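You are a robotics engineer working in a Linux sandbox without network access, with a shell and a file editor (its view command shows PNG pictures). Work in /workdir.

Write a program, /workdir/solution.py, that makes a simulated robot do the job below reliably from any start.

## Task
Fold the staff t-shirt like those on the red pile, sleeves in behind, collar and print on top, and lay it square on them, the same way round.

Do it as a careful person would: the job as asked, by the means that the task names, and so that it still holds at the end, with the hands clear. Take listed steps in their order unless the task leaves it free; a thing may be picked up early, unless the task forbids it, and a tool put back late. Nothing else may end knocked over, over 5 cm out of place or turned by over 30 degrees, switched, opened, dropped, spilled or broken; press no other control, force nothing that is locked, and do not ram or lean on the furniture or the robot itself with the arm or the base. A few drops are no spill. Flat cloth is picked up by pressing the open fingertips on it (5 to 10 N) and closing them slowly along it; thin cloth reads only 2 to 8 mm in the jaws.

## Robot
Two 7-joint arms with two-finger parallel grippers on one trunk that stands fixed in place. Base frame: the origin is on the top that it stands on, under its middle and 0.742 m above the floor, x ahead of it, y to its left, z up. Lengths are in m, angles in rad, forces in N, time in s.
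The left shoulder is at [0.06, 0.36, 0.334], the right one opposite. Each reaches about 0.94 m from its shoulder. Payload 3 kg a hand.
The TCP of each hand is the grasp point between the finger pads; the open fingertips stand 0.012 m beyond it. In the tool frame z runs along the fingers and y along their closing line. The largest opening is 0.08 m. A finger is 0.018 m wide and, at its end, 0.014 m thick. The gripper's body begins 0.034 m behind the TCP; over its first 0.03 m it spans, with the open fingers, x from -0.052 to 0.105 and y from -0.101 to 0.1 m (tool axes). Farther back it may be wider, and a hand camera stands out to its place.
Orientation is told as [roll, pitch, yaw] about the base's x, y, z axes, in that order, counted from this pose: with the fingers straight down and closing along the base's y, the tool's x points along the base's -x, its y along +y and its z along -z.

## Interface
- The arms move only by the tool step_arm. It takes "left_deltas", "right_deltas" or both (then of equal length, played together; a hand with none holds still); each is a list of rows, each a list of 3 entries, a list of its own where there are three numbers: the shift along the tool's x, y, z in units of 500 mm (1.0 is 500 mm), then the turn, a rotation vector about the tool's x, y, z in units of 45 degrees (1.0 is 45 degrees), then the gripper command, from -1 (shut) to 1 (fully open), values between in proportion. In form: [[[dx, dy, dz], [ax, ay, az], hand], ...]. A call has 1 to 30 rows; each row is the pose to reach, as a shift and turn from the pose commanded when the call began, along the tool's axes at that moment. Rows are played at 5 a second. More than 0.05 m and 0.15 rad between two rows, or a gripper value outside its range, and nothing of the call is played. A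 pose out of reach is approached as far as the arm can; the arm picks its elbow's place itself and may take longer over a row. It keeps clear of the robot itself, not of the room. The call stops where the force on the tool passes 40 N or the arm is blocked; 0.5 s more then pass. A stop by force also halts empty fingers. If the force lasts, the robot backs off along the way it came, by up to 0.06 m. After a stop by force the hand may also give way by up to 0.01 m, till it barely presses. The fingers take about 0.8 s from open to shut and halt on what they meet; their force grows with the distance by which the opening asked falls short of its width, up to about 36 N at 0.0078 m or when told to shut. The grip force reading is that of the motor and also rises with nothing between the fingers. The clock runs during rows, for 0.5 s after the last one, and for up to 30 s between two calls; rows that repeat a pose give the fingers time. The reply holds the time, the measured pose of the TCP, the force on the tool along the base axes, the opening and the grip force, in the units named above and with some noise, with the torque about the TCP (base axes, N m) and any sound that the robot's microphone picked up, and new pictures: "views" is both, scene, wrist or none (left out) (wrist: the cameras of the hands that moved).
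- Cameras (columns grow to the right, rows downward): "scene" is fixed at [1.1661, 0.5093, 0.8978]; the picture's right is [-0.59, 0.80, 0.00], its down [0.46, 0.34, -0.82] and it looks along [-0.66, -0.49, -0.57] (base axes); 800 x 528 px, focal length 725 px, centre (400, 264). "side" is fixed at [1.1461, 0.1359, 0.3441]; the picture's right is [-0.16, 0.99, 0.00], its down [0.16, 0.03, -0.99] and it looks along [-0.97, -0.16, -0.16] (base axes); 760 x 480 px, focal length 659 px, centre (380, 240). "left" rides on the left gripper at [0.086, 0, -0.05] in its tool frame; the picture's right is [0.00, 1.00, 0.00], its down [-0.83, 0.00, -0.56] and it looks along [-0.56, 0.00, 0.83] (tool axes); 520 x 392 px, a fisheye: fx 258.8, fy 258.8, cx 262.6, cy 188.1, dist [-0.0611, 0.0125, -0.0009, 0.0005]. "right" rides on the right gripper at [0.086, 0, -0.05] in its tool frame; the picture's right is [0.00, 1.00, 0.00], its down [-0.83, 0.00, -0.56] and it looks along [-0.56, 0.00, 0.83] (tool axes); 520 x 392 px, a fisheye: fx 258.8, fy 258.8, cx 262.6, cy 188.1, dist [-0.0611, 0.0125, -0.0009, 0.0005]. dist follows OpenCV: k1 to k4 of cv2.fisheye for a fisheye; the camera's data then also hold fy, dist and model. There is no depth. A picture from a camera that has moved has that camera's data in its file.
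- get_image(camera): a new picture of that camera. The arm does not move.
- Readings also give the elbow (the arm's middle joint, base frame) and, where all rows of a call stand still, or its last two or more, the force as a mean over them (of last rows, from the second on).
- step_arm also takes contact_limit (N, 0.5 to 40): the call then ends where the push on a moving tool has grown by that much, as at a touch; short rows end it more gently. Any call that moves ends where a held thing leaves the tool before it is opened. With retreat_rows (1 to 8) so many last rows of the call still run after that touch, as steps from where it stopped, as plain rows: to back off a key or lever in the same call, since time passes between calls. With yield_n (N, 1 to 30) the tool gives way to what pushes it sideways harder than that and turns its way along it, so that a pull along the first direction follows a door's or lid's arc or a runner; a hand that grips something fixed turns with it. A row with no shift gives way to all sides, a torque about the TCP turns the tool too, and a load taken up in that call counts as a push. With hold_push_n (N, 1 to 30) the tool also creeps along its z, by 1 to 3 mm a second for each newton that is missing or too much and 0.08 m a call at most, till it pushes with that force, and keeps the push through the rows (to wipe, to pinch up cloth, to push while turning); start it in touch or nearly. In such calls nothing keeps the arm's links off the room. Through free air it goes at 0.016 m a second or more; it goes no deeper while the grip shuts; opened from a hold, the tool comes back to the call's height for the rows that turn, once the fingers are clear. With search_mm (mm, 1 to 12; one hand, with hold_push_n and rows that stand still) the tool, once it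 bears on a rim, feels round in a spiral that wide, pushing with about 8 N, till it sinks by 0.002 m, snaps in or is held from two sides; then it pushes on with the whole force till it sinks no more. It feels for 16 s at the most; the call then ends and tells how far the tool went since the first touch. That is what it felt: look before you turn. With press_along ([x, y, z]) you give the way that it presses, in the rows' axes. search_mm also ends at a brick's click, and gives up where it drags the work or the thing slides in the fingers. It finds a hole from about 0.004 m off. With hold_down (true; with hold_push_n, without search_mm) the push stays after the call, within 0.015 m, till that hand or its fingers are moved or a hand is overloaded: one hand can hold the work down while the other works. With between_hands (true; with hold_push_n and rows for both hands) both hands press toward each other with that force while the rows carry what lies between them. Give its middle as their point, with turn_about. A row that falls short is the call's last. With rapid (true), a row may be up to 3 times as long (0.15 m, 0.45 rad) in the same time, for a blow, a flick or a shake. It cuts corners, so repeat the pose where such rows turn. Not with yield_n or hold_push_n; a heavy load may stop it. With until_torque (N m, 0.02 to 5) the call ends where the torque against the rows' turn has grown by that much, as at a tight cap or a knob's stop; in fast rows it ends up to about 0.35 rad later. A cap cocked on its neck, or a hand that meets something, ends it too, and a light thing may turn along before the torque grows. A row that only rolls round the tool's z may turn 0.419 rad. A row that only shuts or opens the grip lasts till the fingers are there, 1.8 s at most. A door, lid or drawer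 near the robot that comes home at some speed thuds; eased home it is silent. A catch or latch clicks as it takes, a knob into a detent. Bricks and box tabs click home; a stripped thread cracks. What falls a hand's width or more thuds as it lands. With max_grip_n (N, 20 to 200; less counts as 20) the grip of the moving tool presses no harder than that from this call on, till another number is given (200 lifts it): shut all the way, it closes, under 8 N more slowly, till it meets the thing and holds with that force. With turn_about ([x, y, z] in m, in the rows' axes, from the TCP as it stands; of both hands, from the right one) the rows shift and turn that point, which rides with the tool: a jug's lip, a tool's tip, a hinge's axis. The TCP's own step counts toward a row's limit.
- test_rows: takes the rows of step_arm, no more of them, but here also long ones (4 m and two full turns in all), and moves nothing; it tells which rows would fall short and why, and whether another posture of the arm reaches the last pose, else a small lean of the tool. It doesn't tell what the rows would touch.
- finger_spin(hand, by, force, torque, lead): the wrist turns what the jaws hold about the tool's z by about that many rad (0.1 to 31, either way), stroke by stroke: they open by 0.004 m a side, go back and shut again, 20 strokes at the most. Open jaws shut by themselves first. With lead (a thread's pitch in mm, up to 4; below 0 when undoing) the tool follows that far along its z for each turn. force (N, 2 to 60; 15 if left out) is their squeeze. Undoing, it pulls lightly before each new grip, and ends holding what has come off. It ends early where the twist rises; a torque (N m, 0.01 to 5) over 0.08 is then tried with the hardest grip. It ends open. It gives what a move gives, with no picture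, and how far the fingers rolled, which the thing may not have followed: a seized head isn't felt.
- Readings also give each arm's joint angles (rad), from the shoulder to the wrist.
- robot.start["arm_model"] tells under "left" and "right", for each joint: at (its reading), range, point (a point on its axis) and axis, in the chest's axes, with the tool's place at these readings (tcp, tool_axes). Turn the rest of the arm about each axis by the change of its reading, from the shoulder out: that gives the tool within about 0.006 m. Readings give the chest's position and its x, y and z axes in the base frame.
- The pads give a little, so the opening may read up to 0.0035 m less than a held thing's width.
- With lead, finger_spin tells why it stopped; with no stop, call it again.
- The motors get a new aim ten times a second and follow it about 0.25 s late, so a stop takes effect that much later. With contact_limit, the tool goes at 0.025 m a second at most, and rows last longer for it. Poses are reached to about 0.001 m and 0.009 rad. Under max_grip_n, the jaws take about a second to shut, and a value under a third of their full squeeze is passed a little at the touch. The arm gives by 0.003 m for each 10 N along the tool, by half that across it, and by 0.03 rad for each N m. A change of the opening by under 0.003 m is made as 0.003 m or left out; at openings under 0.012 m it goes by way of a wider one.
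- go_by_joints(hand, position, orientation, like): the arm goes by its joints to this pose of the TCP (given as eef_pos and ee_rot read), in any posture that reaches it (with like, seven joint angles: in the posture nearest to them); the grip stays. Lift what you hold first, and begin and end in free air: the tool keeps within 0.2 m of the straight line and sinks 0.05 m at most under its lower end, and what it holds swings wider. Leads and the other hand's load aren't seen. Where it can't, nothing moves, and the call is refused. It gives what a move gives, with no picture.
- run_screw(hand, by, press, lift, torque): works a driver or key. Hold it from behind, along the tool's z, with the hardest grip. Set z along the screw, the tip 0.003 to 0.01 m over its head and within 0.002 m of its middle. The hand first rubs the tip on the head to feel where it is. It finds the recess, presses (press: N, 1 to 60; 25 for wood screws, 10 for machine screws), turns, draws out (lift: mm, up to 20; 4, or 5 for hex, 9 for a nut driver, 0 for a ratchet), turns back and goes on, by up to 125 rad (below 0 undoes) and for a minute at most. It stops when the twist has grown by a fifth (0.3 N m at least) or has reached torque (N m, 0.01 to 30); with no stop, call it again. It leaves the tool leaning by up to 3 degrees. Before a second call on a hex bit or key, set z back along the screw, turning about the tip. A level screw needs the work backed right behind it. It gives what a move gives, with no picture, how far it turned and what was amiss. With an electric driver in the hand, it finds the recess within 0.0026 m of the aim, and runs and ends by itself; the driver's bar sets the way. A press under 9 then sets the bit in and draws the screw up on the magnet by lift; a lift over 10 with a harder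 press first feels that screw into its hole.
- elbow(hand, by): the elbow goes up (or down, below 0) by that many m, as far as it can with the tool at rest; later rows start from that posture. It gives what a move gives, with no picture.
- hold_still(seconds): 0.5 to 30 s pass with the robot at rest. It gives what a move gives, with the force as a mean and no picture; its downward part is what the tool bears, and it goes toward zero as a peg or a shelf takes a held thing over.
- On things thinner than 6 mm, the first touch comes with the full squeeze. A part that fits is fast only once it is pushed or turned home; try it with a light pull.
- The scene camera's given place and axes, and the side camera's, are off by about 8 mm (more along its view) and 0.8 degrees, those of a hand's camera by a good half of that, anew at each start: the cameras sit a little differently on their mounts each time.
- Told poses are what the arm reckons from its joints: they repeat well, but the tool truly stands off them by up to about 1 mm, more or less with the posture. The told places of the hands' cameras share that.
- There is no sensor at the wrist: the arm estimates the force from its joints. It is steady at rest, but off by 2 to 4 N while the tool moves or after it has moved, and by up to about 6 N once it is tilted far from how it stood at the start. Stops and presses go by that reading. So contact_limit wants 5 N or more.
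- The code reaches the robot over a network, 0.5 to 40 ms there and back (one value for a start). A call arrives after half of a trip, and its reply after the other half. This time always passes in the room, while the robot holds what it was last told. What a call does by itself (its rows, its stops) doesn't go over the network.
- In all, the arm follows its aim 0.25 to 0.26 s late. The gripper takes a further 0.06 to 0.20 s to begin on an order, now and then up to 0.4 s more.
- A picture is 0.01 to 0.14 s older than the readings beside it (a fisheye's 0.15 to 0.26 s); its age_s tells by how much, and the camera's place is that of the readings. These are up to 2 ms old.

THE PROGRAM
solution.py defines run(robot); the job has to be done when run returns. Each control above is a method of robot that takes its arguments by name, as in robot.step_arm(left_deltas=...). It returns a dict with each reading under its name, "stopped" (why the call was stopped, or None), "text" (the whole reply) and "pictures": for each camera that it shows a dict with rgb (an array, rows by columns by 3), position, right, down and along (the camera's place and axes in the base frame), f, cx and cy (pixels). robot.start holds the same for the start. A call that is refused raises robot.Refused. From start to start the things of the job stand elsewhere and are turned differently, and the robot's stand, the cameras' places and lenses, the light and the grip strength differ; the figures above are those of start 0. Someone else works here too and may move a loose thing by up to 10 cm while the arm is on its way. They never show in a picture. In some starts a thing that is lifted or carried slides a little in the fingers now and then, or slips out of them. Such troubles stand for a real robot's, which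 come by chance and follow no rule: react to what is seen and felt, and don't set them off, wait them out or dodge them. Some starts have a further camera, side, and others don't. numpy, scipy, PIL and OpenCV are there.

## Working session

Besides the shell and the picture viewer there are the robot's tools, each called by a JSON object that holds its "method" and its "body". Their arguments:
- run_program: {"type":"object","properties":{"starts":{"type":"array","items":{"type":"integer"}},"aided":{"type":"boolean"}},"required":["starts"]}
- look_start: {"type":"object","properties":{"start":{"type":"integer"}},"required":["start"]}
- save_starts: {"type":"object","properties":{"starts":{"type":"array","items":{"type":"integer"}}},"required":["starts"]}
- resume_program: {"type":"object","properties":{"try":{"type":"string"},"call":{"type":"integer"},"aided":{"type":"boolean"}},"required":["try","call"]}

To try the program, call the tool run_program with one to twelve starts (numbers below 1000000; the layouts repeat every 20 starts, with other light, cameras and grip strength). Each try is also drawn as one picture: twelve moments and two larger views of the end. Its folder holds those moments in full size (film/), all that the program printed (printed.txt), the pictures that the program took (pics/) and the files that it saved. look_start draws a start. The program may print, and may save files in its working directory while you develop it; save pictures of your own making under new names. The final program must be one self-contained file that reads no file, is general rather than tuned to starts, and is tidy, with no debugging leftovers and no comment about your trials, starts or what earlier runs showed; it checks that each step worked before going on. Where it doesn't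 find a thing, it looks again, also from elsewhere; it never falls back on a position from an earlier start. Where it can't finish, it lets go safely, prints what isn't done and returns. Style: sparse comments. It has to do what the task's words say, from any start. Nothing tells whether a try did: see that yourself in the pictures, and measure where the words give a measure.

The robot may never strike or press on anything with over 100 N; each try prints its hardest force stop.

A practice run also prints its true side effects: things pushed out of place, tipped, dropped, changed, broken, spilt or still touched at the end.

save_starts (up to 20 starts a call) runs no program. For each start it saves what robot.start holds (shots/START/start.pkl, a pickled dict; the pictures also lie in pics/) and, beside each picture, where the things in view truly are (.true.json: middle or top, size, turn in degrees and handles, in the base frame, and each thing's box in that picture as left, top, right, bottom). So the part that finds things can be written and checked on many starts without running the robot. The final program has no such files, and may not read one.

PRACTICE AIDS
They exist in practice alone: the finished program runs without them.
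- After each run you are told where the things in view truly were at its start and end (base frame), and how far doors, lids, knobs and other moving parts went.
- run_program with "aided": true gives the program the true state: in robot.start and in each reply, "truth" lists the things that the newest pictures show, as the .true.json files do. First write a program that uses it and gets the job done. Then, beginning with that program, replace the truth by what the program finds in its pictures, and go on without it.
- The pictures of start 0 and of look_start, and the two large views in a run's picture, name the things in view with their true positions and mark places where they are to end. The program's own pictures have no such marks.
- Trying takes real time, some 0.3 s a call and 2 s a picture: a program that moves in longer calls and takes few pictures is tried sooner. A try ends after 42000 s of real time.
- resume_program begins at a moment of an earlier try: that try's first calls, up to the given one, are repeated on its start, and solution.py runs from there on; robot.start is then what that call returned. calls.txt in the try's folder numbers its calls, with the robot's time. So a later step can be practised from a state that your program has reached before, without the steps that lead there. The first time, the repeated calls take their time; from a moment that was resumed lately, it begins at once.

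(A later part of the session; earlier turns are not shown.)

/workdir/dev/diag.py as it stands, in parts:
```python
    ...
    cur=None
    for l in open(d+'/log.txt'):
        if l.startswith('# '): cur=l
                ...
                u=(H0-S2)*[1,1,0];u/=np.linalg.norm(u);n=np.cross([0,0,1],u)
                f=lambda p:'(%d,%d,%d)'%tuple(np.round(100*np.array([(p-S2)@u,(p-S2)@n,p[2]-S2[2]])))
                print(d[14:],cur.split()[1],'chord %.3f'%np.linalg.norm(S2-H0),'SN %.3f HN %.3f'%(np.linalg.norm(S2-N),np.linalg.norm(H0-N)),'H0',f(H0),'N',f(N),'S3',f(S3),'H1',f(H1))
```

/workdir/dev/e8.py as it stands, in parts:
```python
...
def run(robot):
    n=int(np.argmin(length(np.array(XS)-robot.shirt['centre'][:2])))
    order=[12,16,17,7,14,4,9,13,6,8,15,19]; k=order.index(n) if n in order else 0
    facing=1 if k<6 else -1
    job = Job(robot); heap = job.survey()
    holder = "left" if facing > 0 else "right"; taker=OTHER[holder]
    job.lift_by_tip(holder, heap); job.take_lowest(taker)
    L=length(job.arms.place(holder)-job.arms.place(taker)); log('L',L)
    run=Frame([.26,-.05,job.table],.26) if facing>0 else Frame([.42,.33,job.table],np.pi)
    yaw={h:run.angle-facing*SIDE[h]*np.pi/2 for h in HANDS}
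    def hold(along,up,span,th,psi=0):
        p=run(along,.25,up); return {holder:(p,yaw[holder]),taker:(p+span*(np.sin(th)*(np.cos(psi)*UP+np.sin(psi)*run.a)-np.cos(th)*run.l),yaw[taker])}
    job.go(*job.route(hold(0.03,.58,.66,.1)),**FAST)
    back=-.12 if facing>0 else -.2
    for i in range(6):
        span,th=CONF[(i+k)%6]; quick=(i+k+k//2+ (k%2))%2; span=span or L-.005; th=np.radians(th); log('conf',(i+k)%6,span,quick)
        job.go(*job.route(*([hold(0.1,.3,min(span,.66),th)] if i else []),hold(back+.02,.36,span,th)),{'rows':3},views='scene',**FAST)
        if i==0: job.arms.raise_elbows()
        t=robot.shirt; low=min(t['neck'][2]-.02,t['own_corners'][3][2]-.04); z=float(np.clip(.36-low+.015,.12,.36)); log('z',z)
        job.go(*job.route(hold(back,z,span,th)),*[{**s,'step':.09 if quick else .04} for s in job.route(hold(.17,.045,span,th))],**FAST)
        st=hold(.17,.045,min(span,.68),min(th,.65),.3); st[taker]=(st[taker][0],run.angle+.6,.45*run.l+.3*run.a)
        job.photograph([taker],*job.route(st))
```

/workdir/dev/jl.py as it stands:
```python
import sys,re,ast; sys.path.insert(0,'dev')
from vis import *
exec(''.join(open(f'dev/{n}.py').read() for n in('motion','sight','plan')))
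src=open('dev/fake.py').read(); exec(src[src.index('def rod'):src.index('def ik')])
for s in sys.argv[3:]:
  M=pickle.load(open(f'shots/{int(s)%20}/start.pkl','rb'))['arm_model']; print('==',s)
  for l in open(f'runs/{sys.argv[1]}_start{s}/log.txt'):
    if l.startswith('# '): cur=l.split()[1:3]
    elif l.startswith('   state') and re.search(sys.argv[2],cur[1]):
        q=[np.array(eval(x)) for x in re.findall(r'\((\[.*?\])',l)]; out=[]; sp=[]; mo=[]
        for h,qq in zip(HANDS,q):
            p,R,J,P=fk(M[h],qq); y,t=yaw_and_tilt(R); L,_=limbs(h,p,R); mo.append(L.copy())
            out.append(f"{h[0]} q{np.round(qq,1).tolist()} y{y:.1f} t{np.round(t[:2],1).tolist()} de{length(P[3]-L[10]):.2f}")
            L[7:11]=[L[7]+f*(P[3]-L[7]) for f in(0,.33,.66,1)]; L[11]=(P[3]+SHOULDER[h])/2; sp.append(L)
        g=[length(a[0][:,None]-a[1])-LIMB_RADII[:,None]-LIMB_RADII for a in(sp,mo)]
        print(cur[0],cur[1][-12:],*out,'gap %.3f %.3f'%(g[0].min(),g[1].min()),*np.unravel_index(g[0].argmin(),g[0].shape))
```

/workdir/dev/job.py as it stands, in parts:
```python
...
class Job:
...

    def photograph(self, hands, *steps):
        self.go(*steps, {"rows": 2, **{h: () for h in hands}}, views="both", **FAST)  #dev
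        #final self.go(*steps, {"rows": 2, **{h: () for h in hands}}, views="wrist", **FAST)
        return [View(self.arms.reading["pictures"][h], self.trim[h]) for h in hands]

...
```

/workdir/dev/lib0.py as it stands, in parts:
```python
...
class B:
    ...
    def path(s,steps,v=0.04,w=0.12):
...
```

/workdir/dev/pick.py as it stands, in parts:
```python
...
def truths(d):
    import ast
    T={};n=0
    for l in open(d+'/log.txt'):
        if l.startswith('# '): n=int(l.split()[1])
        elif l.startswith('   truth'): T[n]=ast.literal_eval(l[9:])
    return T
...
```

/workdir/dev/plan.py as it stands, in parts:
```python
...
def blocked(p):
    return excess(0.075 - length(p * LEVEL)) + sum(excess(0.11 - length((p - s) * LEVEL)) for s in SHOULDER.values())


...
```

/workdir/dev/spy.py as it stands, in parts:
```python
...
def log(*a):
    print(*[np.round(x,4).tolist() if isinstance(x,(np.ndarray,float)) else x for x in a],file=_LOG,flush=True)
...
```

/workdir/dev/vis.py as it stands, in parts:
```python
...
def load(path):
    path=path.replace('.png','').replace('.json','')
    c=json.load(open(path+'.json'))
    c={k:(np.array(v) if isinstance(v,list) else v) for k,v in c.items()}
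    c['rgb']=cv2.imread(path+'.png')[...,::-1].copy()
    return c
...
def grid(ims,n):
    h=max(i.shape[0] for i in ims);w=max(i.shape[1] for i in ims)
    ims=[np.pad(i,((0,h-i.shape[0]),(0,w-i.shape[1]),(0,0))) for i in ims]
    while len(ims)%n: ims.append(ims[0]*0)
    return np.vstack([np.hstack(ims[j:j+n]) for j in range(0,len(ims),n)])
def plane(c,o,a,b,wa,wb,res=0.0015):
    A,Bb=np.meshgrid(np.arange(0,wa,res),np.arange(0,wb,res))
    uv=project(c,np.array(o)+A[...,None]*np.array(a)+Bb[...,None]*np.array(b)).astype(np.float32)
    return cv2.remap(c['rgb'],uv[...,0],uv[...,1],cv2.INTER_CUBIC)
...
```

{"method": "run_program", "body": {"starts": [12,16,17,7,14,4,9,13,6,8,15,19], "aided": true}}

```text
start 12: the program ran to its end; ended at 64 s after 23 calls; force stops 0; side effects: staff shirt is still touched; picture: runs/013_start12/film.png
truly, at the start (base frame, m): staff t-shirt middle [0.333, 0.055, 0.038], its own corners (two of the hem, then the upper outer ends) [[0.25, 0.102, -0.001], [0.353, 0.065, -0.004], [0.195, -0.002, 0.006], [0.31, 0.144, -0.005]], the middle of its top edge [0.405, -0.034, -0.001], 12% lying open; folded staff t-shirt middle [0.595, -0.189, 0.024], turned 155.0 degrees; folded staff t-shirt middle [0.592, -0.182, 0.004], turned 152.0 degrees
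truly, at the end (base frame, m): staff t-shirt middle [0.427, -0.057, 0.116], its own corners (two of the hem, then the upper outer ends) [[0.487, -0.206, 0.324], [0.505, -0.116, 0.035], [0.315, 0.23, 0.08], [0.489, -0.192, 0.034]], the middle of its top edge [0.316, -0.069, -0.004], 19% lying open; cradle plate middle [0.261, 0.2, -0.317], turned 145.0 degrees; folded staff t-shirt middle [0.595, -0.189, 0.024], turned 155.0 degrees
EXC

start 16: the program ran to its end; ended at 92 s after 31 calls; force stops 0; side effects: staff shirt is still touched; picture: runs/013_start16/film.png
truly, at the start (base frame, m): staff t-shirt middle [0.303, 0.069, 0.041], its own corners (two of the hem, then the upper outer ends) [[0.219, 0.112, 0.002], [0.322, 0.079, -0.001], [0.167, 0.006, 0.009], [0.277, 0.157, -0.001]], the middle of its top edge [0.378, -0.017, 0.002], 12% lying open; folded staff t-shirt middle [0.558, -0.231, 0.027], turned 157.0 degrees; folded staff t-shirt middle [0.555, -0.224, 0.007], turned 154.0 degrees
truly, at the end (base frame, m): staff t-shirt middle [0.497, -0.105, 0.099], its own corners (two of the hem, then the upper outer ends) [[0.596, -0.278, 0.421], [0.533, -0.287, 0.053], [0.359, 0.251, 0.036], [0.517, -0.284, 0.038]], the middle of its top edge [0.323, -0.078, -0.001], 34% lying open; cradle plate middle [0.226, 0.211, -0.313], turned 147.0 degrees; folded staff t-shirt middle [0.558, -0.231, 0.027], turned 157.0 degrees; folded staff t-shirt middle [0.555, -0.224, 0.007], turned 154.0 degrees

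start 17: the program ran to its end; ended at 81 s after 28 calls; force stops 0; side effects: staff shirt is still touched; picture: runs/013_start17/film.png
truly, at the start (base frame, m): staff t-shirt middle [0.3, -0.039, 0.036], its own corners (two of the hem, then the upper outer ends) [[0.377, -0.094, -0.003], [0.279, -0.046, -0.006], [0.443, 0.004, 0.004], [0.313, -0.129, -0.007]], the middle of its top edge [0.238, 0.057, -0.003], 12% lying open; folded staff t-shirt middle [0.515, -0.348, 0.021], turned 131.0 degrees; folded staff t-shirt middle [0.515, -0.34, 0.002], turned 129.0 degrees
truly, at the end (base frame, m): staff t-shirt middle [0.402, -0.099, 0.196], its own corners (two of the hem, then the upper outer ends) [[0.451, -0.316, 0.528], [0.504, -0.269, 0.164], [0.305, 0.237, 0.111], [0.5, -0.269, 0.074]], the middle of its top edge [0.323, -0.06, -0.006], 17% lying open; cradle plate middle [0.26, 0.157, -0.319], turned 139.0 degrees
EXC

start 7: the program ran to its end; ended at 79 s after 26 calls; force stops 0; side effects: staff shirt is still touched; picture: runs/013_start7/film.png
truly, at the start (base frame, m): staff t-shirt middle [0.398, -0.067, 0.041], its own corners (two of the hem, then the upper outer ends) [[0.471, -0.126, 0.002], [0.377, -0.073, -0.001], [0.543, -0.031, 0.009], [0.406, -0.158, -0.002]], the middle of its top edge [0.341, 0.033, 0.002], 12% lying open; folded staff t-shirt middle [0.58, -0.358, 0.027], turned 155.0 degrees; folded staff t-shirt middle [0.577, -0.35, 0.007], turned 152.0 degrees
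truly, at the end (base frame, m): staff t-shirt middle [0.413, -0.125, 0.095], its own corners (two of the hem, then the upper outer ends) [[0.5, -0.37, 0.335], [0.467, -0.288, 0.04], [0.31, 0.237, 0.083], [0.379, -0.317, -0.002]], the middle of its top edge [0.252, -0.047, -0.001], 32% lying open; folded staff t-shirt middle [0.58, -0.358, 0.027], turned 155.0 degrees; folded staff t-shirt middle [0.577, -0.35, 0.007], turned 152.0 degrees
EXC

start 14: the program ran to its end; ended at 92 s after 30 calls; force stops 0; side effects: staff shirt is still touched; picture: runs/013_start14/film.png
truly, at the start (base frame, m): staff t-shirt middle [0.352, 0.025, 0.039], its own corners (two of the hem, then the upper outer ends) [[0.282, 0.088, 0.0], [0.373, 0.03, -0.003], [0.205, -0.002, 0.007], [0.349, 0.116, -0.004]], the middle of its top edge [0.403, -0.078, 0.0], 12% lying open; folded staff t-shirt middle [0.531, -0.281, 0.024], turned 147.0 degrees; folded staff t-shirt middle [0.53, -0.273, 0.005], turned 144.0 degrees
truly, at the end (base frame, m): staff t-shirt middle [0.42, -0.07, 0.06], its own corners (two of the hem, then the upper outer ends) [[0.563, -0.199, 0.361], [0.45, -0.212, 0.036], [0.358, 0.241, 0.029], [0.412, -0.184, -0.004]], the middle of its top edge [0.231, -0.011, -0.003], 30% lying open; folded staff t-shirt middle [0.531, -0.281, 0.025], turned 147.0 degrees; folded staff t-shirt middle [0.53, -0.273, 0.005], turned 144.0 degrees

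start 4: the program ran to its end; ended at 88 s after 31 calls; force stops 0; side effects: staff shirt is still touched; picture: runs/013_start4/film.png
truly, at the start (base frame, m): staff t-shirt middle [0.311, -0.072, 0.041], its own corners (two of the hem, then the upper outer ends) [[0.378, -0.138, 0.002], [0.29, -0.076, -0.001], [0.459, -0.052, 0.009], [0.31, -0.163, -0.002]], the middle of its top edge [0.265, 0.033, 0.002], 12% lying open; folded staff t-shirt middle [0.505, -0.331, 0.027], turned 145.0 degrees; folded staff t-shirt middle [0.503, -0.323, 0.007], turned 142.0 degrees
truly, at the end (base frame, m): staff t-shirt middle [0.491, -0.075, 0.095], its own corners (two of the hem, then the upper outer ends) [[0.585, -0.269, 0.422], [0.557, -0.259, 0.045], [0.358, 0.248, 0.043], [0.463, -0.142, 0.035]], the middle of its top edge [0.396, -0.053, 0.0], 21% lying open; cradle plate middle [0.303, 0.128, -0.314], turned 130.0 degrees; folded staff t-shirt middle [0.505, -0.331, 0.027], turned 145.0 degrees; folded staff t-shirt middle [0.503, -0.323, 0.007], turned 142.0 degrees

start 9: the program ran to its end; ended at 93 s after 30 calls; force stops 0; side effects: staff shirt is still touched; picture: runs/013_start9/film.png
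truly, at the start (base frame, m): staff t-shirt middle [0.424, 0.104, 0.038], its own corners (two of the hem, then the upper outer ends) [[0.421, 0.198, -0.001], [0.442, 0.092, -0.004], [0.303, 0.192, 0.006], [0.488, 0.169, -0.004]], the middle of its top edge [0.384, -0.004, -0.001], 12% lying open; folded staff t-shirt middle [0.355, -0.214, 0.024], turned 81.0 degrees; folded staff t-shirt middle [0.361, -0.209, 0.004], turned 79.0 degrees
truly, at the end (base frame, m): staff t-shirt middle [0.321, 0.417, 0.034], its own corners (two of the hem, then the upper outer ends) [[0.192, 0.663, 0.291], [0.428, 0.572, -0.004], [0.248, 0.07, 0.033], [0.525, 0.577, -0.004]], the middle of its top edge [0.489, 0.249, -0.004], 49% lying open; folded staff t-shirt middle [0.361, -0.209, 0.004], turned 79.0 degrees; folded staff t-shirt middle [0.355, -0.214, 0.024], turned 81.0 degrees

start 13: the program ran to its end; ended at 95 s after 30 calls; force stops 0; side effects: staff shirt is still touched; picture: runs/013_start13/film.png
truly, at the start (base frame, m): staff t-shirt middle [0.396, 0.184, 0.034], its own corners (two of the hem, then the upper outer ends) [[0.374, 0.276, -0.005], [0.416, 0.176, -0.008], [0.259, 0.245, 0.002], [0.445, 0.261, -0.008]], the middle of its top edge [0.38, 0.071, -0.005], 12% lying open; folded staff t-shirt middle [0.359, -0.103, 0.02], turned 98.0 degrees; folded staff t-shirt middle [0.363, -0.097, 0.0], turned 95.0 degrees
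truly, at the end (base frame, m): staff t-shirt middle [0.213, 0.429, 0.078], its own corners (two of the hem, then the upper outer ends) [[0.16, 0.645, 0.415], [0.15, 0.607, -0.008], [0.247, 0.066, 0.031], [0.281, 0.614, -0.008]], the middle of its top edge [0.375, 0.336, -0.008], 33% lying open; folded staff t-shirt middle [0.363, -0.097, 0.0], turned 95.0 degrees; folded staff t-shirt middle [0.359, -0.103, 0.02], turned 98.0 degrees; cross bar middle [0.363, 0.322, -0.319], turned 98.0 degrees

start 6: the program ran to its end; ended at 97 s after 30 calls; force stops 0; side effects: staff shirt is still touched; picture: runs/013_start6/film.png
truly, at the start (base frame, m): staff t-shirt middle [0.391, 0.128, 0.034], its own corners (two of the hem, then the upper outer ends) [[0.359, 0.216, -0.005], [0.413, 0.122, -0.008], [0.249, 0.172, 0.002], [0.431, 0.21, -0.008]], the middle of its top edge [0.389, 0.013, -0.005], 12% lying open; folded staff t-shirt middle [0.381, -0.168, 0.02], turned 103.0 degrees; folded staff t-shirt middle [0.385, -0.161, 0.0], turned 100.0 degrees
truly, at the end (base frame, m): staff t-shirt middle [0.233, 0.452, 0.064], its own corners (two of the hem, then the upper outer ends) [[0.181, 0.694, 0.356], [0.247, 0.624, -0.005], [0.248, 0.063, 0.025], [0.342, 0.649, -0.008]], the middle of its top edge [0.41, 0.341, -0.008], 39% lying open; folded staff t-shirt middle [0.385, -0.161, 0.0], turned 100.0 degrees; folded staff t-shirt middle [0.381, -0.168, 0.02], turned 103.0 degrees; cross bar middle [0.343, 0.261, -0.319], turned 105.0 degrees; cradle plate middle [0.43, 0.285, -0.32], turned 105.0 degrees

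start 8: the program ran to its end; ended at 90 s after 30 calls; force stops 0; side effects: staff shirt is still touched; picture: runs/013_start8/film.png
truly, at the start (base frame, m): staff t-shirt middle [0.376, 0.064, 0.035], its own corners (two of the hem, then the upper outer ends) [[0.398, -0.028, -0.004], [0.356, 0.072, -0.007], [0.512, 0.002, 0.003], [0.327, -0.013, -0.008]], the middle of its top edge [0.393, 0.177, -0.004], 12% lying open; folded staff t-shirt middle [0.399, -0.299, 0.021], turned 89.0 degrees; folded staff t-shirt middle [0.404, -0.293, 0.001], turned 87.0 degrees
truly, at the end (base frame, m): staff t-shirt middle [0.234, 0.427, 0.081], its own corners (two of the hem, then the upper outer ends) [[0.168, 0.606, 0.391], [0.185, 0.623, -0.005], [0.248, 0.059, 0.038], [0.319, 0.621, -0.008]], the middle of its top edge [0.425, 0.332, -0.007], 37% lying open; folded staff t-shirt middle [0.404, -0.293, 0.001], turned 87.0 degrees; folded staff t-shirt middle [0.399, -0.299, 0.021], turned 89.0 degrees; dim sum leaflet middle [0.426, -0.193, -0.206], turned 98.0 degrees

start 15: the program ran to its end; ended at 7 s after 3 calls; force stops 0; side effects: none; picture: runs/013_start15/film.png
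truly, at the start (base frame, m): staff t-shirt middle [0.374, 0.199, 0.035], its own corners (two of the hem, then the upper outer ends) [[0.345, 0.288, -0.004], [0.395, 0.192, -0.007], [0.233, 0.248, 0.003], [0.417, 0.28, -0.007]], the middle of its top edge [0.368, 0.085, -0.004], 12% lying open; folded staff t-shirt middle [0.329, -0.141, 0.021], turned 117.0 degrees; folded staff t-shirt middle [0.331, -0.133, 0.002], turned 115.0 degrees
truly, at the end (base frame, m): staff t-shirt middle [0.374, 0.199, 0.035], its own corners (two of the hem, then the upper outer ends) [[0.345, 0.288, -0.004], [0.395, 0.192, -0.007], [0.233, 0.248, 0.003], [0.417, 0.28, -0.007]], the middle of its top edge [0.368, 0.085, -0.004], 12% lying open
EXC

start 19: the program ran to its end; ended at 95 s after 30 calls; force stops 0; side effects: staff shirt is still touched; picture: runs/013_start19/film.png
truly, at the start (base frame, m): staff t-shirt middle [0.495, 0.132, 0.043], its own corners (two of the hem, then the upper outer ends) [[0.491, 0.227, 0.004], [0.514, 0.121, 0.001], [0.373, 0.218, 0.011], [0.558, 0.199, 0.0]], the middle of its top edge [0.458, 0.024, 0.004], 12% lying open; folded staff t-shirt middle [0.357, -0.151, 0.028], turned 90.0 degrees; folded staff t-shirt middle [0.362, -0.145, 0.009], turned 88.0 degrees
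truly, at the end (base frame, m): staff t-shirt middle [0.193, 0.411, 0.096], its own corners (two of the hem, then the upper outer ends) [[0.146, 0.63, 0.432], [0.144, 0.599, 0.01], [0.241, 0.065, 0.047], [0.181, 0.501, 0.0]], the middle of its top edge [0.334, 0.352, 0.002], 24% lying open; folded staff t-shirt middle [0.362, -0.145, 0.009], turned 88.0 degrees; folded staff t-shirt middle [0.357, -0.151, 0.028], turned 90.0 degrees
```

```bash
cd /workdir; for s in 12 17 7 15; do echo == $s; grep -v 'truth\|state' runs/013_start$s/log.txt | grep -B2 Traceback | cut -c1-330; tail -2 runs/013_start$s/log.txt | cut -c1-200; done
cat > dev/t_e8.py <<'EOF'
import sys,re,ast,glob,numpy as np
sys.path.insert(0,'dev'); from pick import *; from vis import *; from ortho import ortho
rows=[]
for s in [12,16,17,7,14,4,9,13,6,8,19]:
    d=f'runs/013_start{s}'; T=truths(d); L=[l for l in open(d+'/log.txt') if not l.startswith('  ')]; i=0
    for k,l in enumerate(L):
        if l.startswith('conf'):
            c,span,q=l.split()[1:]; n=int(L[k+1].split()[1]); t=T.get(n); i+=1
            ph=[int(x.split()[1]) for x in L[k:k+8] if 'photograph' in x and x.startswith('#')][:1]
            if not t: continue
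            H0,H1,S2,S3=map(np.array,t['own_corners']);N=np.array(t['neck'])
            u=(H0-S2)*[1,1,0];u/=np.linalg.norm(u);nn=np.cross([0,0,1],u)
            f=lambda p:'(%d,%d,%d)'%tuple(np.round(100*np.array([(p-S2)@u,(p-S2)@nn,p[2]-S2[2]])))
            rows.append((s,int(c),i,q,'ch%.2f SN%.2f HN%.2f'%(np.linalg.norm(S2-H0),np.linalg.norm(S2-N),np.linalg.norm(H0-N))+' N'+f(N)+' S3'+f(S3),ph))
if sys.argv[1]=='t':
    for r in sorted(rows): print(*r[:5])
else:
    ims=[]
    for s in map(int,sys.argv[1:]):
        for c in range(6):
            r=[r for r in rows if r[:2]==(s,c) and r[5]]; B=s in(12,16,17,7,14,4)
            f=f'runs/013_start{s}/c{r[0][5][0]:03d}_{"right" if B else "left"}.png' if r else ''
            if not os.path.exists(f): ims.append(np.zeros((10,10,3),np.uint8)); continue
            a=.26 if B else np.pi; A=np.array([np.cos(a),np.sin(a),0]); l=np.cross([0,0,1],A); o=np.array([.26,-.05,0] if B else [.42,.33,0])
            im=plane(load(f),o-.15*A-.33*l,l,A,.66,.4,.002).copy(); cv2.putText(im,f'{s} c{c} i{r[0][2]} q{r[0][3]}',(4,14),0,.5,(0,255,0),1); ims.append(im)
    cv2.imwrite('v/a.jpg',grid(ims,6)[...,::-1],[1,90])
EOF
python3 dev/t_e8.py t; python3 dev/t_e8.py 12 16 17 7 14 4; cp v/a.jpg v/b.jpg; python3 dev/t_e8.py 9 13 6 8 19
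```

```text
== 12
z 0.204
# 23  t 64.3 l[0.316, 0.224, 0.089] w0.004 r[0.462, -0.154, 0.438] w0.0024   ["left hand out of reach, approached as far as the arm can: row 10 (row 10: the arm would meet the robot's body; short by 0.069 m and 0.175 rad)"]
Traceback (most recent call last):
<run_path>.Setback: a pose was out of reach

== 17
z 0.194
# 28  t 81.4 l[0.301, 0.221, 0.106] w0.006 r[0.445, -0.258, 0.537] w0.0039   ["left hand out of reach, approached as far as the arm can: row 9 (row 9: the arm would meet the robot's body; short by 0.023 m and 0.052 rad)"]
Traceback (most recent call last):
<run_path>.Setback: a pose was out of reach

== 7
z 0.242
# 26  t 79.3 l[0.314, 0.222, 0.098] w0.0042 r[0.504, -0.309, 0.366] w0.0034   ["left hand out of reach, approached as far as the arm can: row 8 (row 8: the arm would meet the robot's body; short by 0.072 m and 0.192 rad)"]
Traceback (most recent call last):
<run_path>.Setback: a pose was out of reach

== 15
pinch {'right': ([0.236, 0.228, -0.005], -0.24, 0.0, 0.0, 0.0)}
# 3 lift_by_tip/pinch t 7.2 r[0.247, 0.233, 0.333] w0.08   ['right hand out of reach, approached as far as the arm can: row 1 (row 1: the arm would meet the other arm; short by 0.012 m and 0.087 rad)']
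Traceback (most recent call last):
<run_path>.Setback: a pose was out of reach

4 0 2 1 ch0.73 SN0.34 HN0.66 N(31,1,-15) S3(56,-2,-4)
4 1 3 0 ch0.74 SN0.35 HN0.67 N(27,1,-21) S3(59,-1,-16)
4 2 4 1 ch0.68 SN0.34 HN0.66 N(27,1,-21) S3(52,3,-12)
4 3 5 0 ch0.60 SN0.33 HN0.66 N(24,2,-23) S3(42,1,-11)
4 4 6 1 ch0.68 SN0.33 HN0.67 N(29,6,-13) S3(37,4,2)
4 5 1 0 ch0.66 SN0.34 HN0.64 N(22,2,-26) S3(58,-1,-25)
6 0 5 0 ch0.77 SN0.34 HN0.67 N(32,-1,-12) S3(55,0,-1)
6 1 6 1 ch0.78 SN0.34 HN0.68 N(29,1,-18) S3(58,1,-13)
6 2 1 0 ch0.69 SN0.34 HN0.63 N(28,2,-18) S3(51,-5,-8)
6 3 2 1 ch0.60 SN0.32 HN0.64 N(25,0,-21) S3(46,-4,-8)
6 4 3 0 ch0.69 SN0.32 HN0.65 N(30,0,-10) S3(45,0,5)
6 5 4 1 ch0.67 SN0.33 HN0.64 N(22,0,-25) S3(54,-3,-24)
7 0 4 0 ch0.69 SN0.33 HN0.61 N(30,3,-14) S3(55,2,-1)
7 1 5 1 ch0.70 SN0.33 HN0.61 N(27,2,-19) S3(57,3,-13)
7 3 1 1 ch0.62 SN0.32 HN0.60 N(27,4,-17) S3(35,0,-4)
7 4 2 0 ch0.68 SN0.33 HN0.58 N(32,7,-6) S3(35,2,8)
7 5 3 1 ch0.68 SN0.32 HN0.61 N(23,3,-22) S3(57,0,-20)
8 0 4 1 ch0.77 SN0.35 HN0.67 N(33,2,-12) S3(59,1,-1)
8 1 5 0 ch0.78 SN0.35 HN0.67 N(30,2,-19) S3(61,1,-14)
8 2 6 1 ch0.68 SN0.35 HN0.66 N(28,1,-21) S3(56,0,-11)
8 3 1 0 ch0.59 SN0.34 HN0.63 N(25,6,-22) S3(37,-1,-8)
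8 4 2 1 ch0.68 SN0.34 HN0.64 N(31,6,-11) S3(39,1,4)
8 5 3 0 ch0.65 SN0.34 HN0.62 N(22,3,-26) S3(54,-1,-25)
9 0 1 1 ch0.76 SN0.33 HN0.69 N(30,-1,-13) S3(56,-4,-2)
9 1 2 0 ch0.76 SN0.33 HN0.69 N(27,2,-19) S3(57,1,-14)
9 2 3 1 ch0.69 SN0.33 HN0.68 N(26,-1,-20) S3(53,-4,-11)
9 3 4 0 ch0.61 SN0.32 HN0.68 N(23,1,-22) S3(44,-1,-10)
9 4 5 1 ch0.69 SN0.31 HN0.68 N(29,-4,-11) S3(43,-2,4)
9 5 6 0 ch0.66 SN0.33 HN0.66 N(20,2,-26) S3(52,2,-25)
12 0 1 0 ch0.66 SN0.34 HN0.50 N(32,0,-10) S3(52,-3,4)
12 1 2 1 ch0.68 SN0.34 HN0.52 N(30,2,-16) S3(56,-2,-8)
12 2 3 0 ch0.65 SN0.34 HN0.50 N(31,0,-13) S3(54,1,-1)
12 3 4 1 ch0.56 SN0.33 HN0.49 N(29,-1,-15) S3(45,3,0)
13 0 6 0 ch0.75 SN0.33 HN0.68 N(29,1,-15) S3(53,0,-4)
13 1 1 1 ch0.76 SN0.33 HN0.67 N(27,4,-19) S3(60,1,-15)
13 2 2 0 ch0.69 SN0.33 HN0.67 N(25,1,-20) S3(53,0,-11)
13 3 3 1 ch0.61 SN0.32 HN0.66 N(22,2,-23) S3(43,-2,-11)
13 4 4 0 ch0.69 SN0.32 HN0.68 N(29,5,-12) S3(39,-3,2)
13 5 5 1 ch0.66 SN0.32 HN0.65 N(19,1,-26) S3(52,-1,-26)
14 0 3 0 ch0.74 SN0.33 HN0.68 N(30,2,-14) S3(55,-4,-4)
14 1 4 1 ch0.74 SN0.33 HN0.67 N(27,2,-20) S3(58,-2,-16)
14 2 5 0 ch0.67 SN0.33 HN0.66 N(26,1,-20) S3(52,0,-11)
14 3 6 1 ch0.59 SN0.32 HN0.66 N(23,3,-22) S3(42,1,-10)
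14 4 1 0 ch0.67 SN0.32 HN0.65 N(30,3,-11) S3(36,-7,4)
14 5 2 1 ch0.65 SN0.32 HN0.64 N(20,4,-25) S3(51,0,-25)
16 0 6 1 ch0.75 SN0.34 HN0.67 N(31,1,-14) S3(57,3,-2)
16 1 1 0 ch0.75 SN0.35 HN0.66 N(29,2,-19) S3(60,1,-14)
16 2 2 1 ch0.67 SN0.34 HN0.65 N(28,0,-20) S3(55,0,-10)
16 3 3 0 ch0.59 SN0.33 HN0.65 N(24,1,-22) S3(46,2,-9)
16 4 4 1 ch0.67 SN0.32 HN0.65 N(30,6,-12) S3(40,0,3)
16 5 5 0 ch0.65 SN0.34 HN0.64 N(21,2,-26) S3(54,1,-25)
17 0 5 1 ch0.72 SN0.34 HN0.65 N(30,2,-15) S3(51,4,-2)
17 2 1 1 ch0.70 SN0.34 HN0.64 N(28,4,-17) S3(55,4,-8)
17 3 2 0 ch0.62 SN0.33 HN0.63 N(25,2,-20) S3(43,3,-7)
17 4 3 1 ch0.68 SN0.32 HN0.62 N(31,4,-9) S3(40,4,5)
17 5 4 0 ch0.68 SN0.34 HN0.64 N(22,2,-25) S3(56,3,-22)
19 0 2 0 ch0.75 SN0.33 HN0.68 N(30,0,-13) S3(55,-1,-3)
19 1 3 1 ch0.76 SN0.33 HN0.68 N(27,1,-19) S3(58,-1,-14)
19 2 4 0 ch0.68 SN0.33 HN0.67 N(26,0,-20) S3(53,-1,-11)
19 3 5 1 ch0.60 SN0.32 HN0.66 N(23,0,-22) S3(45,-3,-10)
19 4 6 0 ch0.69 SN0.31 HN0.66 N(29,1,-12) S3(42,-2,4)
19 5 1 1 ch0.66 SN0.33 HN0.64 N(21,2,-25) S3(57,-2,-24)
```

View /workdir/v/b.jpg

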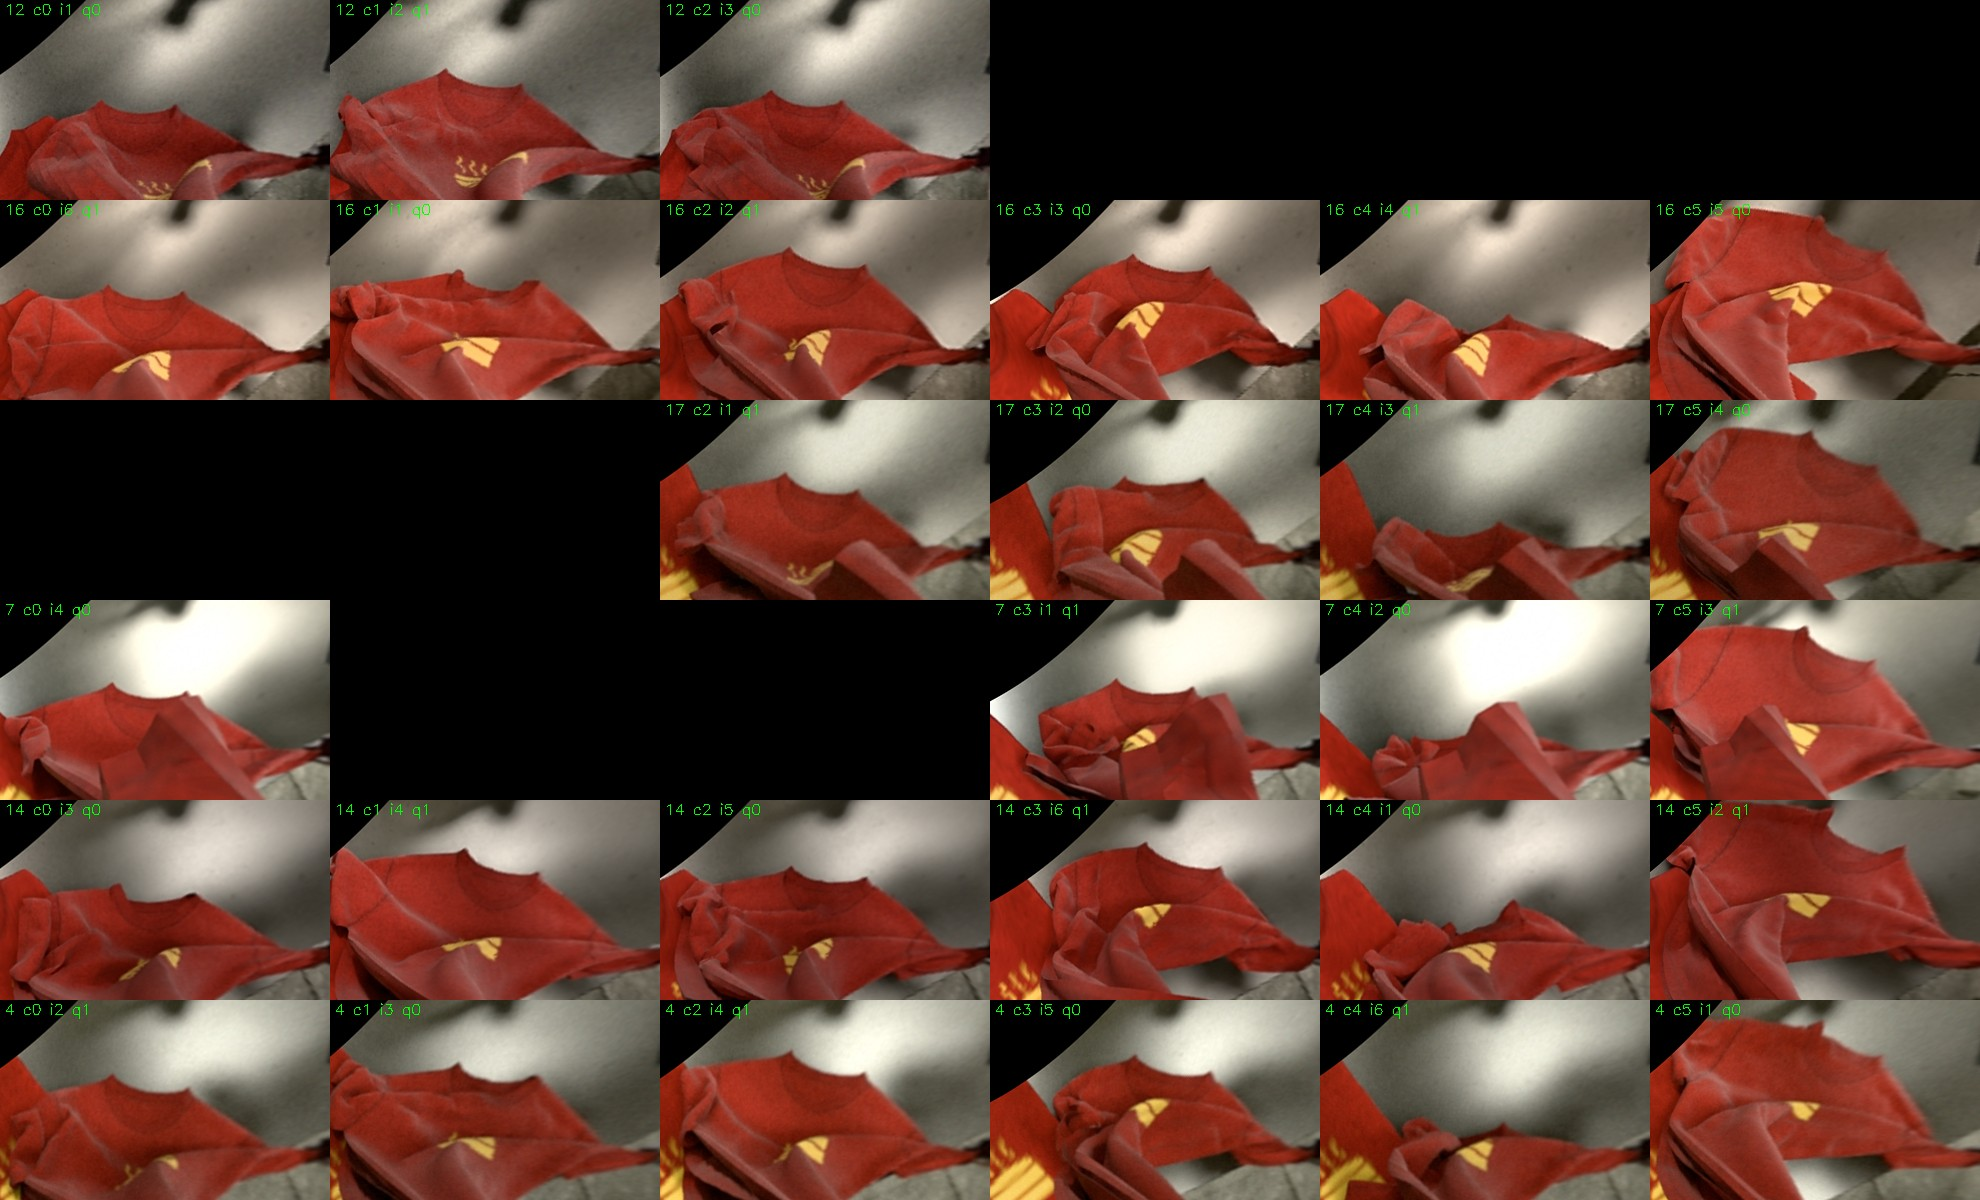

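View /workdir/v/a.jpg

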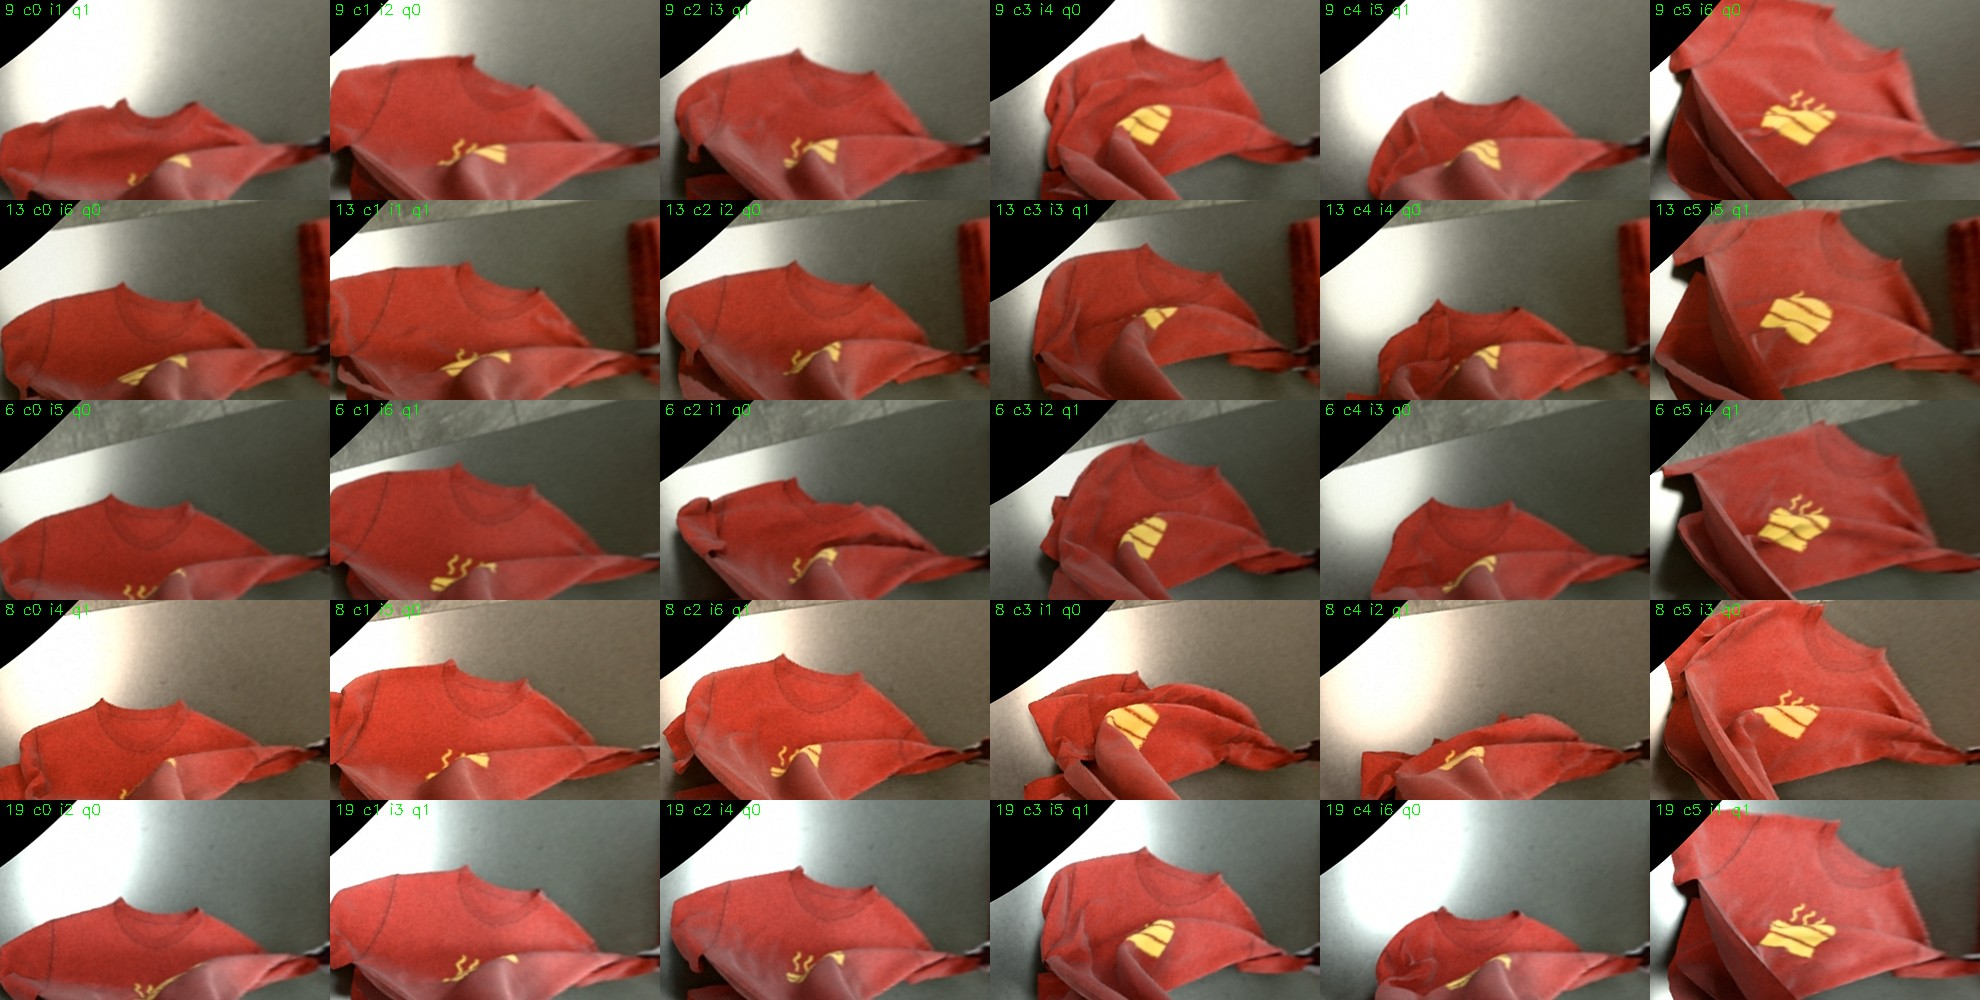

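```bash
cd /workdir
python3 dev/jl.py 013 . 12 | tail -9 | cut -c1-190; python3 dev/jl.py 013 . 7 | tail -5| cut -c1-190; python3 dev/jl.py 013 . 15 | tail -2| cut -c1-190;  python3 dev/jl.py 013 'pinch' 13 6 | cut -c1-190; grep -h '^L \|^corner' runs/013_start*/log.txt | tr '\n' ' '; python3 -c "
import pickle,numpy as np
m=pickle.load(open('shots/0/start.pkl','rb'))['arm_model']['left']; print(np.round(m['range'],2).tolist())"
```

```text
15 photograph l q[0.5, 0.2, -0.0, 2.9, 0.3, 0.0, -1.1] y-1.3 t[-0.0, 0.0] de0.01 r q[0.7, 0.5, -0.8, 1.3, 0.5, 2.0, -0.9] y0.9 t[0.2, 0.5] de0.07 gap 0.413 0.454 10 10
16 t l q[0.9, -1.3, 0.3, 2.9, 0.3, 1.6, -0.3] y-1.3 t[0.1, 0.0] de0.16 r q[0.9, -0.9, -0.3, 1.8, -0.3, 2.3, -1.3] y-4.5 t[-0.0, 0.0] de0.21 gap 0.459 0.389 6 7
17 t l q[0.3, 0.2, 0.1, 2.9, -0.3, 0.0, -0.7] y-1.3 t[-0.0, -0.0] de0.02 r q[1.1, -0.6, -0.9, 2.3, -0.5, 1.2, -1.4] y-4.5 t[-0.0, 0.0] de0.15 gap 0.493 0.493 6 7
18 photograph l q[0.3, 0.2, 0.1, 2.9, -0.3, 0.0, -0.7] y-1.3 t[-0.0, -0.0] de0.02 r q[0.9, 0.5, -1.1, 1.6, 0.5, 1.9, -1.1] y0.9 t[0.2, 0.5] de0.11 gap 0.412 0.471 9 10
19 t l q[0.5, -1.5, 0.6, 2.8, 0.5, 1.8, -0.6] y-1.3 t[0.1, 0.0] de0.29 r q[1.2, -0.8, -0.3, 1.4, -0.3, 2.4, -1.0] y-4.4 t[-0.0, 0.0] de0.16 gap 0.447 0.404 6 1
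20 t l q[-0.5, 0.3, 0.6, 2.8, -1.2, 0.2, -0.1] y-1.3 t[-0.0, 0.0] de0.09 r q[1.4, -0.7, -0.9, 2.2, -0.5, 1.5, -1.2] y-4.5 t[-0.0, 0.0] de0.18 gap 0.462 0.455 6 1
21 photograph l q[-0.5, 0.3, 0.6, 2.8, -1.1, 0.2, -0.1] y-1.3 t[-0.0, -0.0] de0.09 r q[2.4, -0.6, -2.0, 1.4, -0.2, 1.9, -0.4] y0.9 t[0.2, 0.5] de0.10 gap 0.445 0.445 6 2
22 t l q[-1.2, 1.3, 2.7, 2.9, -0.4, 1.7, 0.6] y-1.3 t[0.1, 0.0] de0.20 r q[1.5, -0.7, -0.2, 1.4, -0.2, 2.4, -0.6] y-4.5 t[-0.0, 0.0] de0.12 gap 0.351 0.351 6 1
23 t l q[-1.3, 0.4, 1.6, 2.9, -0.9, 0.7, -0.2] y-1.3 t[0.1, 0.1] de0.15 r q[1.7, -0.7, -0.9, 2.1, -0.5, 1.5, -0.9] y-4.5 t[-0.0, 0.0] de0.19 gap 0.309 0.309 6 1
22 t l q[-1.2, 1.4, 2.7, 2.9, -0.4, 1.6, 0.5] y-1.3 t[0.0, 0.1] de0.24 r q[-0.2, -0.6, 0.2, 1.2, 0.1, 2.5, -1.8] y-4.5 t[-0.0, -0.0] de0.07 gap 0.375 0.417 5 10
23 t l q[-1.5, 1.5, 1.3, 2.8, -1.8, 1.4, 0.0] y-1.3 t[0.0, -0.0] de0.47 r q[-0.2, -0.4, 0.4, 2.1, 0.2, 1.4, -1.7] y-4.5 t[-0.0, -0.0] de0.06 gap 0.445 0.438 6 1
24 photograph l q[-1.5, 1.5, 1.3, 2.8, -1.8, 1.4, 0.0] y-1.3 t[0.0, -0.0] de0.47 r q[-0.2, 0.4, 0.5, 1.4, 0.1, 1.9, -0.6] y0.9 t[0.2, 0.5] de0.03 gap 0.443 0.443 6 2
25 t l q[-1.2, 1.4, 2.7, 2.9, -0.4, 1.6, 0.6] y-1.3 t[0.0, 0.1] de0.25 r q[-0.3, -0.8, 0.1, 1.8, 0.1, 2.2, -2.1] y-4.5 t[-0.0, 0.0] de0.05 gap 0.367 0.394 5 10
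26 t l q[-1.4, 1.5, 1.5, 2.8, -1.5, 1.6, 0.1] y-1.3 t[0.1, 0.1] de0.45 r q[-0.4, -0.4, 0.4, 2.3, 0.2, 1.2, -1.8] y-4.5 t[-0.0, 0.0] de0.05 gap 0.422 0.422 6 7
2 k/photograph l q[-0.4, -0.4, -0.2, 2.4, -0.1, 1.1, -1.0] y-0.5 t[-0.0, 0.0] de0.03 r q[0.8, 0.6, 0.6, 1.3, -0.2, 1.7, 0.2] y1.3 t[-0.3, 0.1] de0.05 gap 0.051 0.043 8 6
3 by_tip/pinch l q[-0.4, -0.4, -0.2, 2.4, -0.1, 1.1, -1.0] y-0.5 t[-0.0, 0.0] de0.03 r q[0.8, 0.5, 0.6, 1.4, -0.2, 1.7, 0.2] y1.2 t[-0.3, 0.1] de0.05 gap 0.055 0.047 8 6
== 13
3 by_tip/pinch l q[-0.2, -0.4, -0.3, 2.4, -0.1, 1.1, -1.0] y-0.5 t[0.0, -0.0] de0.05 r q[1.0, 0.7, 0.2, 1.9, -0.3, 0.6, 1.6] y-0.1 t[-0.0, 0.0] de0.05 gap 0.230 0.216 11 6
4 by_tip/pinch l q[-0.2, -0.4, -0.3, 2.4, -0.1, 1.1, -1.0] y-0.5 t[0.0, -0.0] de0.05 r q[1.0, 0.8, 0.2, 1.9, -0.3, 0.5, 1.6] y-0.1 t[-0.0, 0.0] de0.05 gap 0.239 0.226 11 6
5 by_tip/pinch l q[-0.2, -0.4, -0.3, 2.4, -0.1, 1.1, -1.0] y-0.5 t[0.0, -0.0] de0.05 r q[1.0, 0.8, 0.2, 1.9, -0.3, 0.5, 1.6] y-0.2 t[0.0, 0.0] de0.05 gap 0.239 0.225 11 6
== 6
3 by_tip/pinch l q[-0.1, -0.4, -0.5, 2.4, -0.2, 1.1, -0.9] y-0.5 t[0.0, 0.0] de0.06 r q[0.9, 0.6, 0.2, 2.2, -0.3, 0.4, 1.7] y-0.3 t[-0.0, 0.0] de0.05 gap 0.266 0.243 11 6
4 by_tip/pinch l q[-0.1, -0.4, -0.5, 2.4, -0.2, 1.1, -0.9] y-0.5 t[0.0, 0.0] de0.06 r q[0.9, 0.6, 0.2, 2.2, -0.4, 0.4, 1.7] y-0.3 t[-0.0, 0.0] de0.05 gap 0.277 0.255 11 6
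5 by_tip/pinch l q[-0.1, -0.4, -0.5, 2.4, -0.2, 1.1, -0.9] y-0.5 t[0.0, 0.0] de0.06 r q[0.9, 0.6, 0.2, 2.2, -0.4, 0.4, 1.7] y-0.3 t[0.0, 0.0] de0.05 gap 0.277 0.255 11 6
corner [0.4246, -0.0347, 0.355] L 0.6628 corner [0.3765, 0.1086, 0.3] L 0.7232 corner [0.4591, 0.0203, 0.305] L 0.7155 corner [0.4398, 0.0524, 0.295] L 0.7256 corner [0.4573, -0.0217, 0.345] L 0.6752 corner [0.3301, 0.0717, 0.295] L 0.7259 corner [0.4655, 0.0091, 0.315] L 0.7059 corner [0.3042, 0.0017, 0.285] L 0.7354 corner [0.4453, -0.0305, 0.365] L 0.6543 corner [0.3184, 0.0073, 0.275] L 0.7439 corner [0.3485, 0.0714, 0.29] L 0.7297 [[-2.86, 2.86], [-1.73, 1.73], [-2.86, 2.86], [0.1, 3.04], [-2.86, 2.86], [-0.58, 3.12], [-3.65, 2.08]]
```

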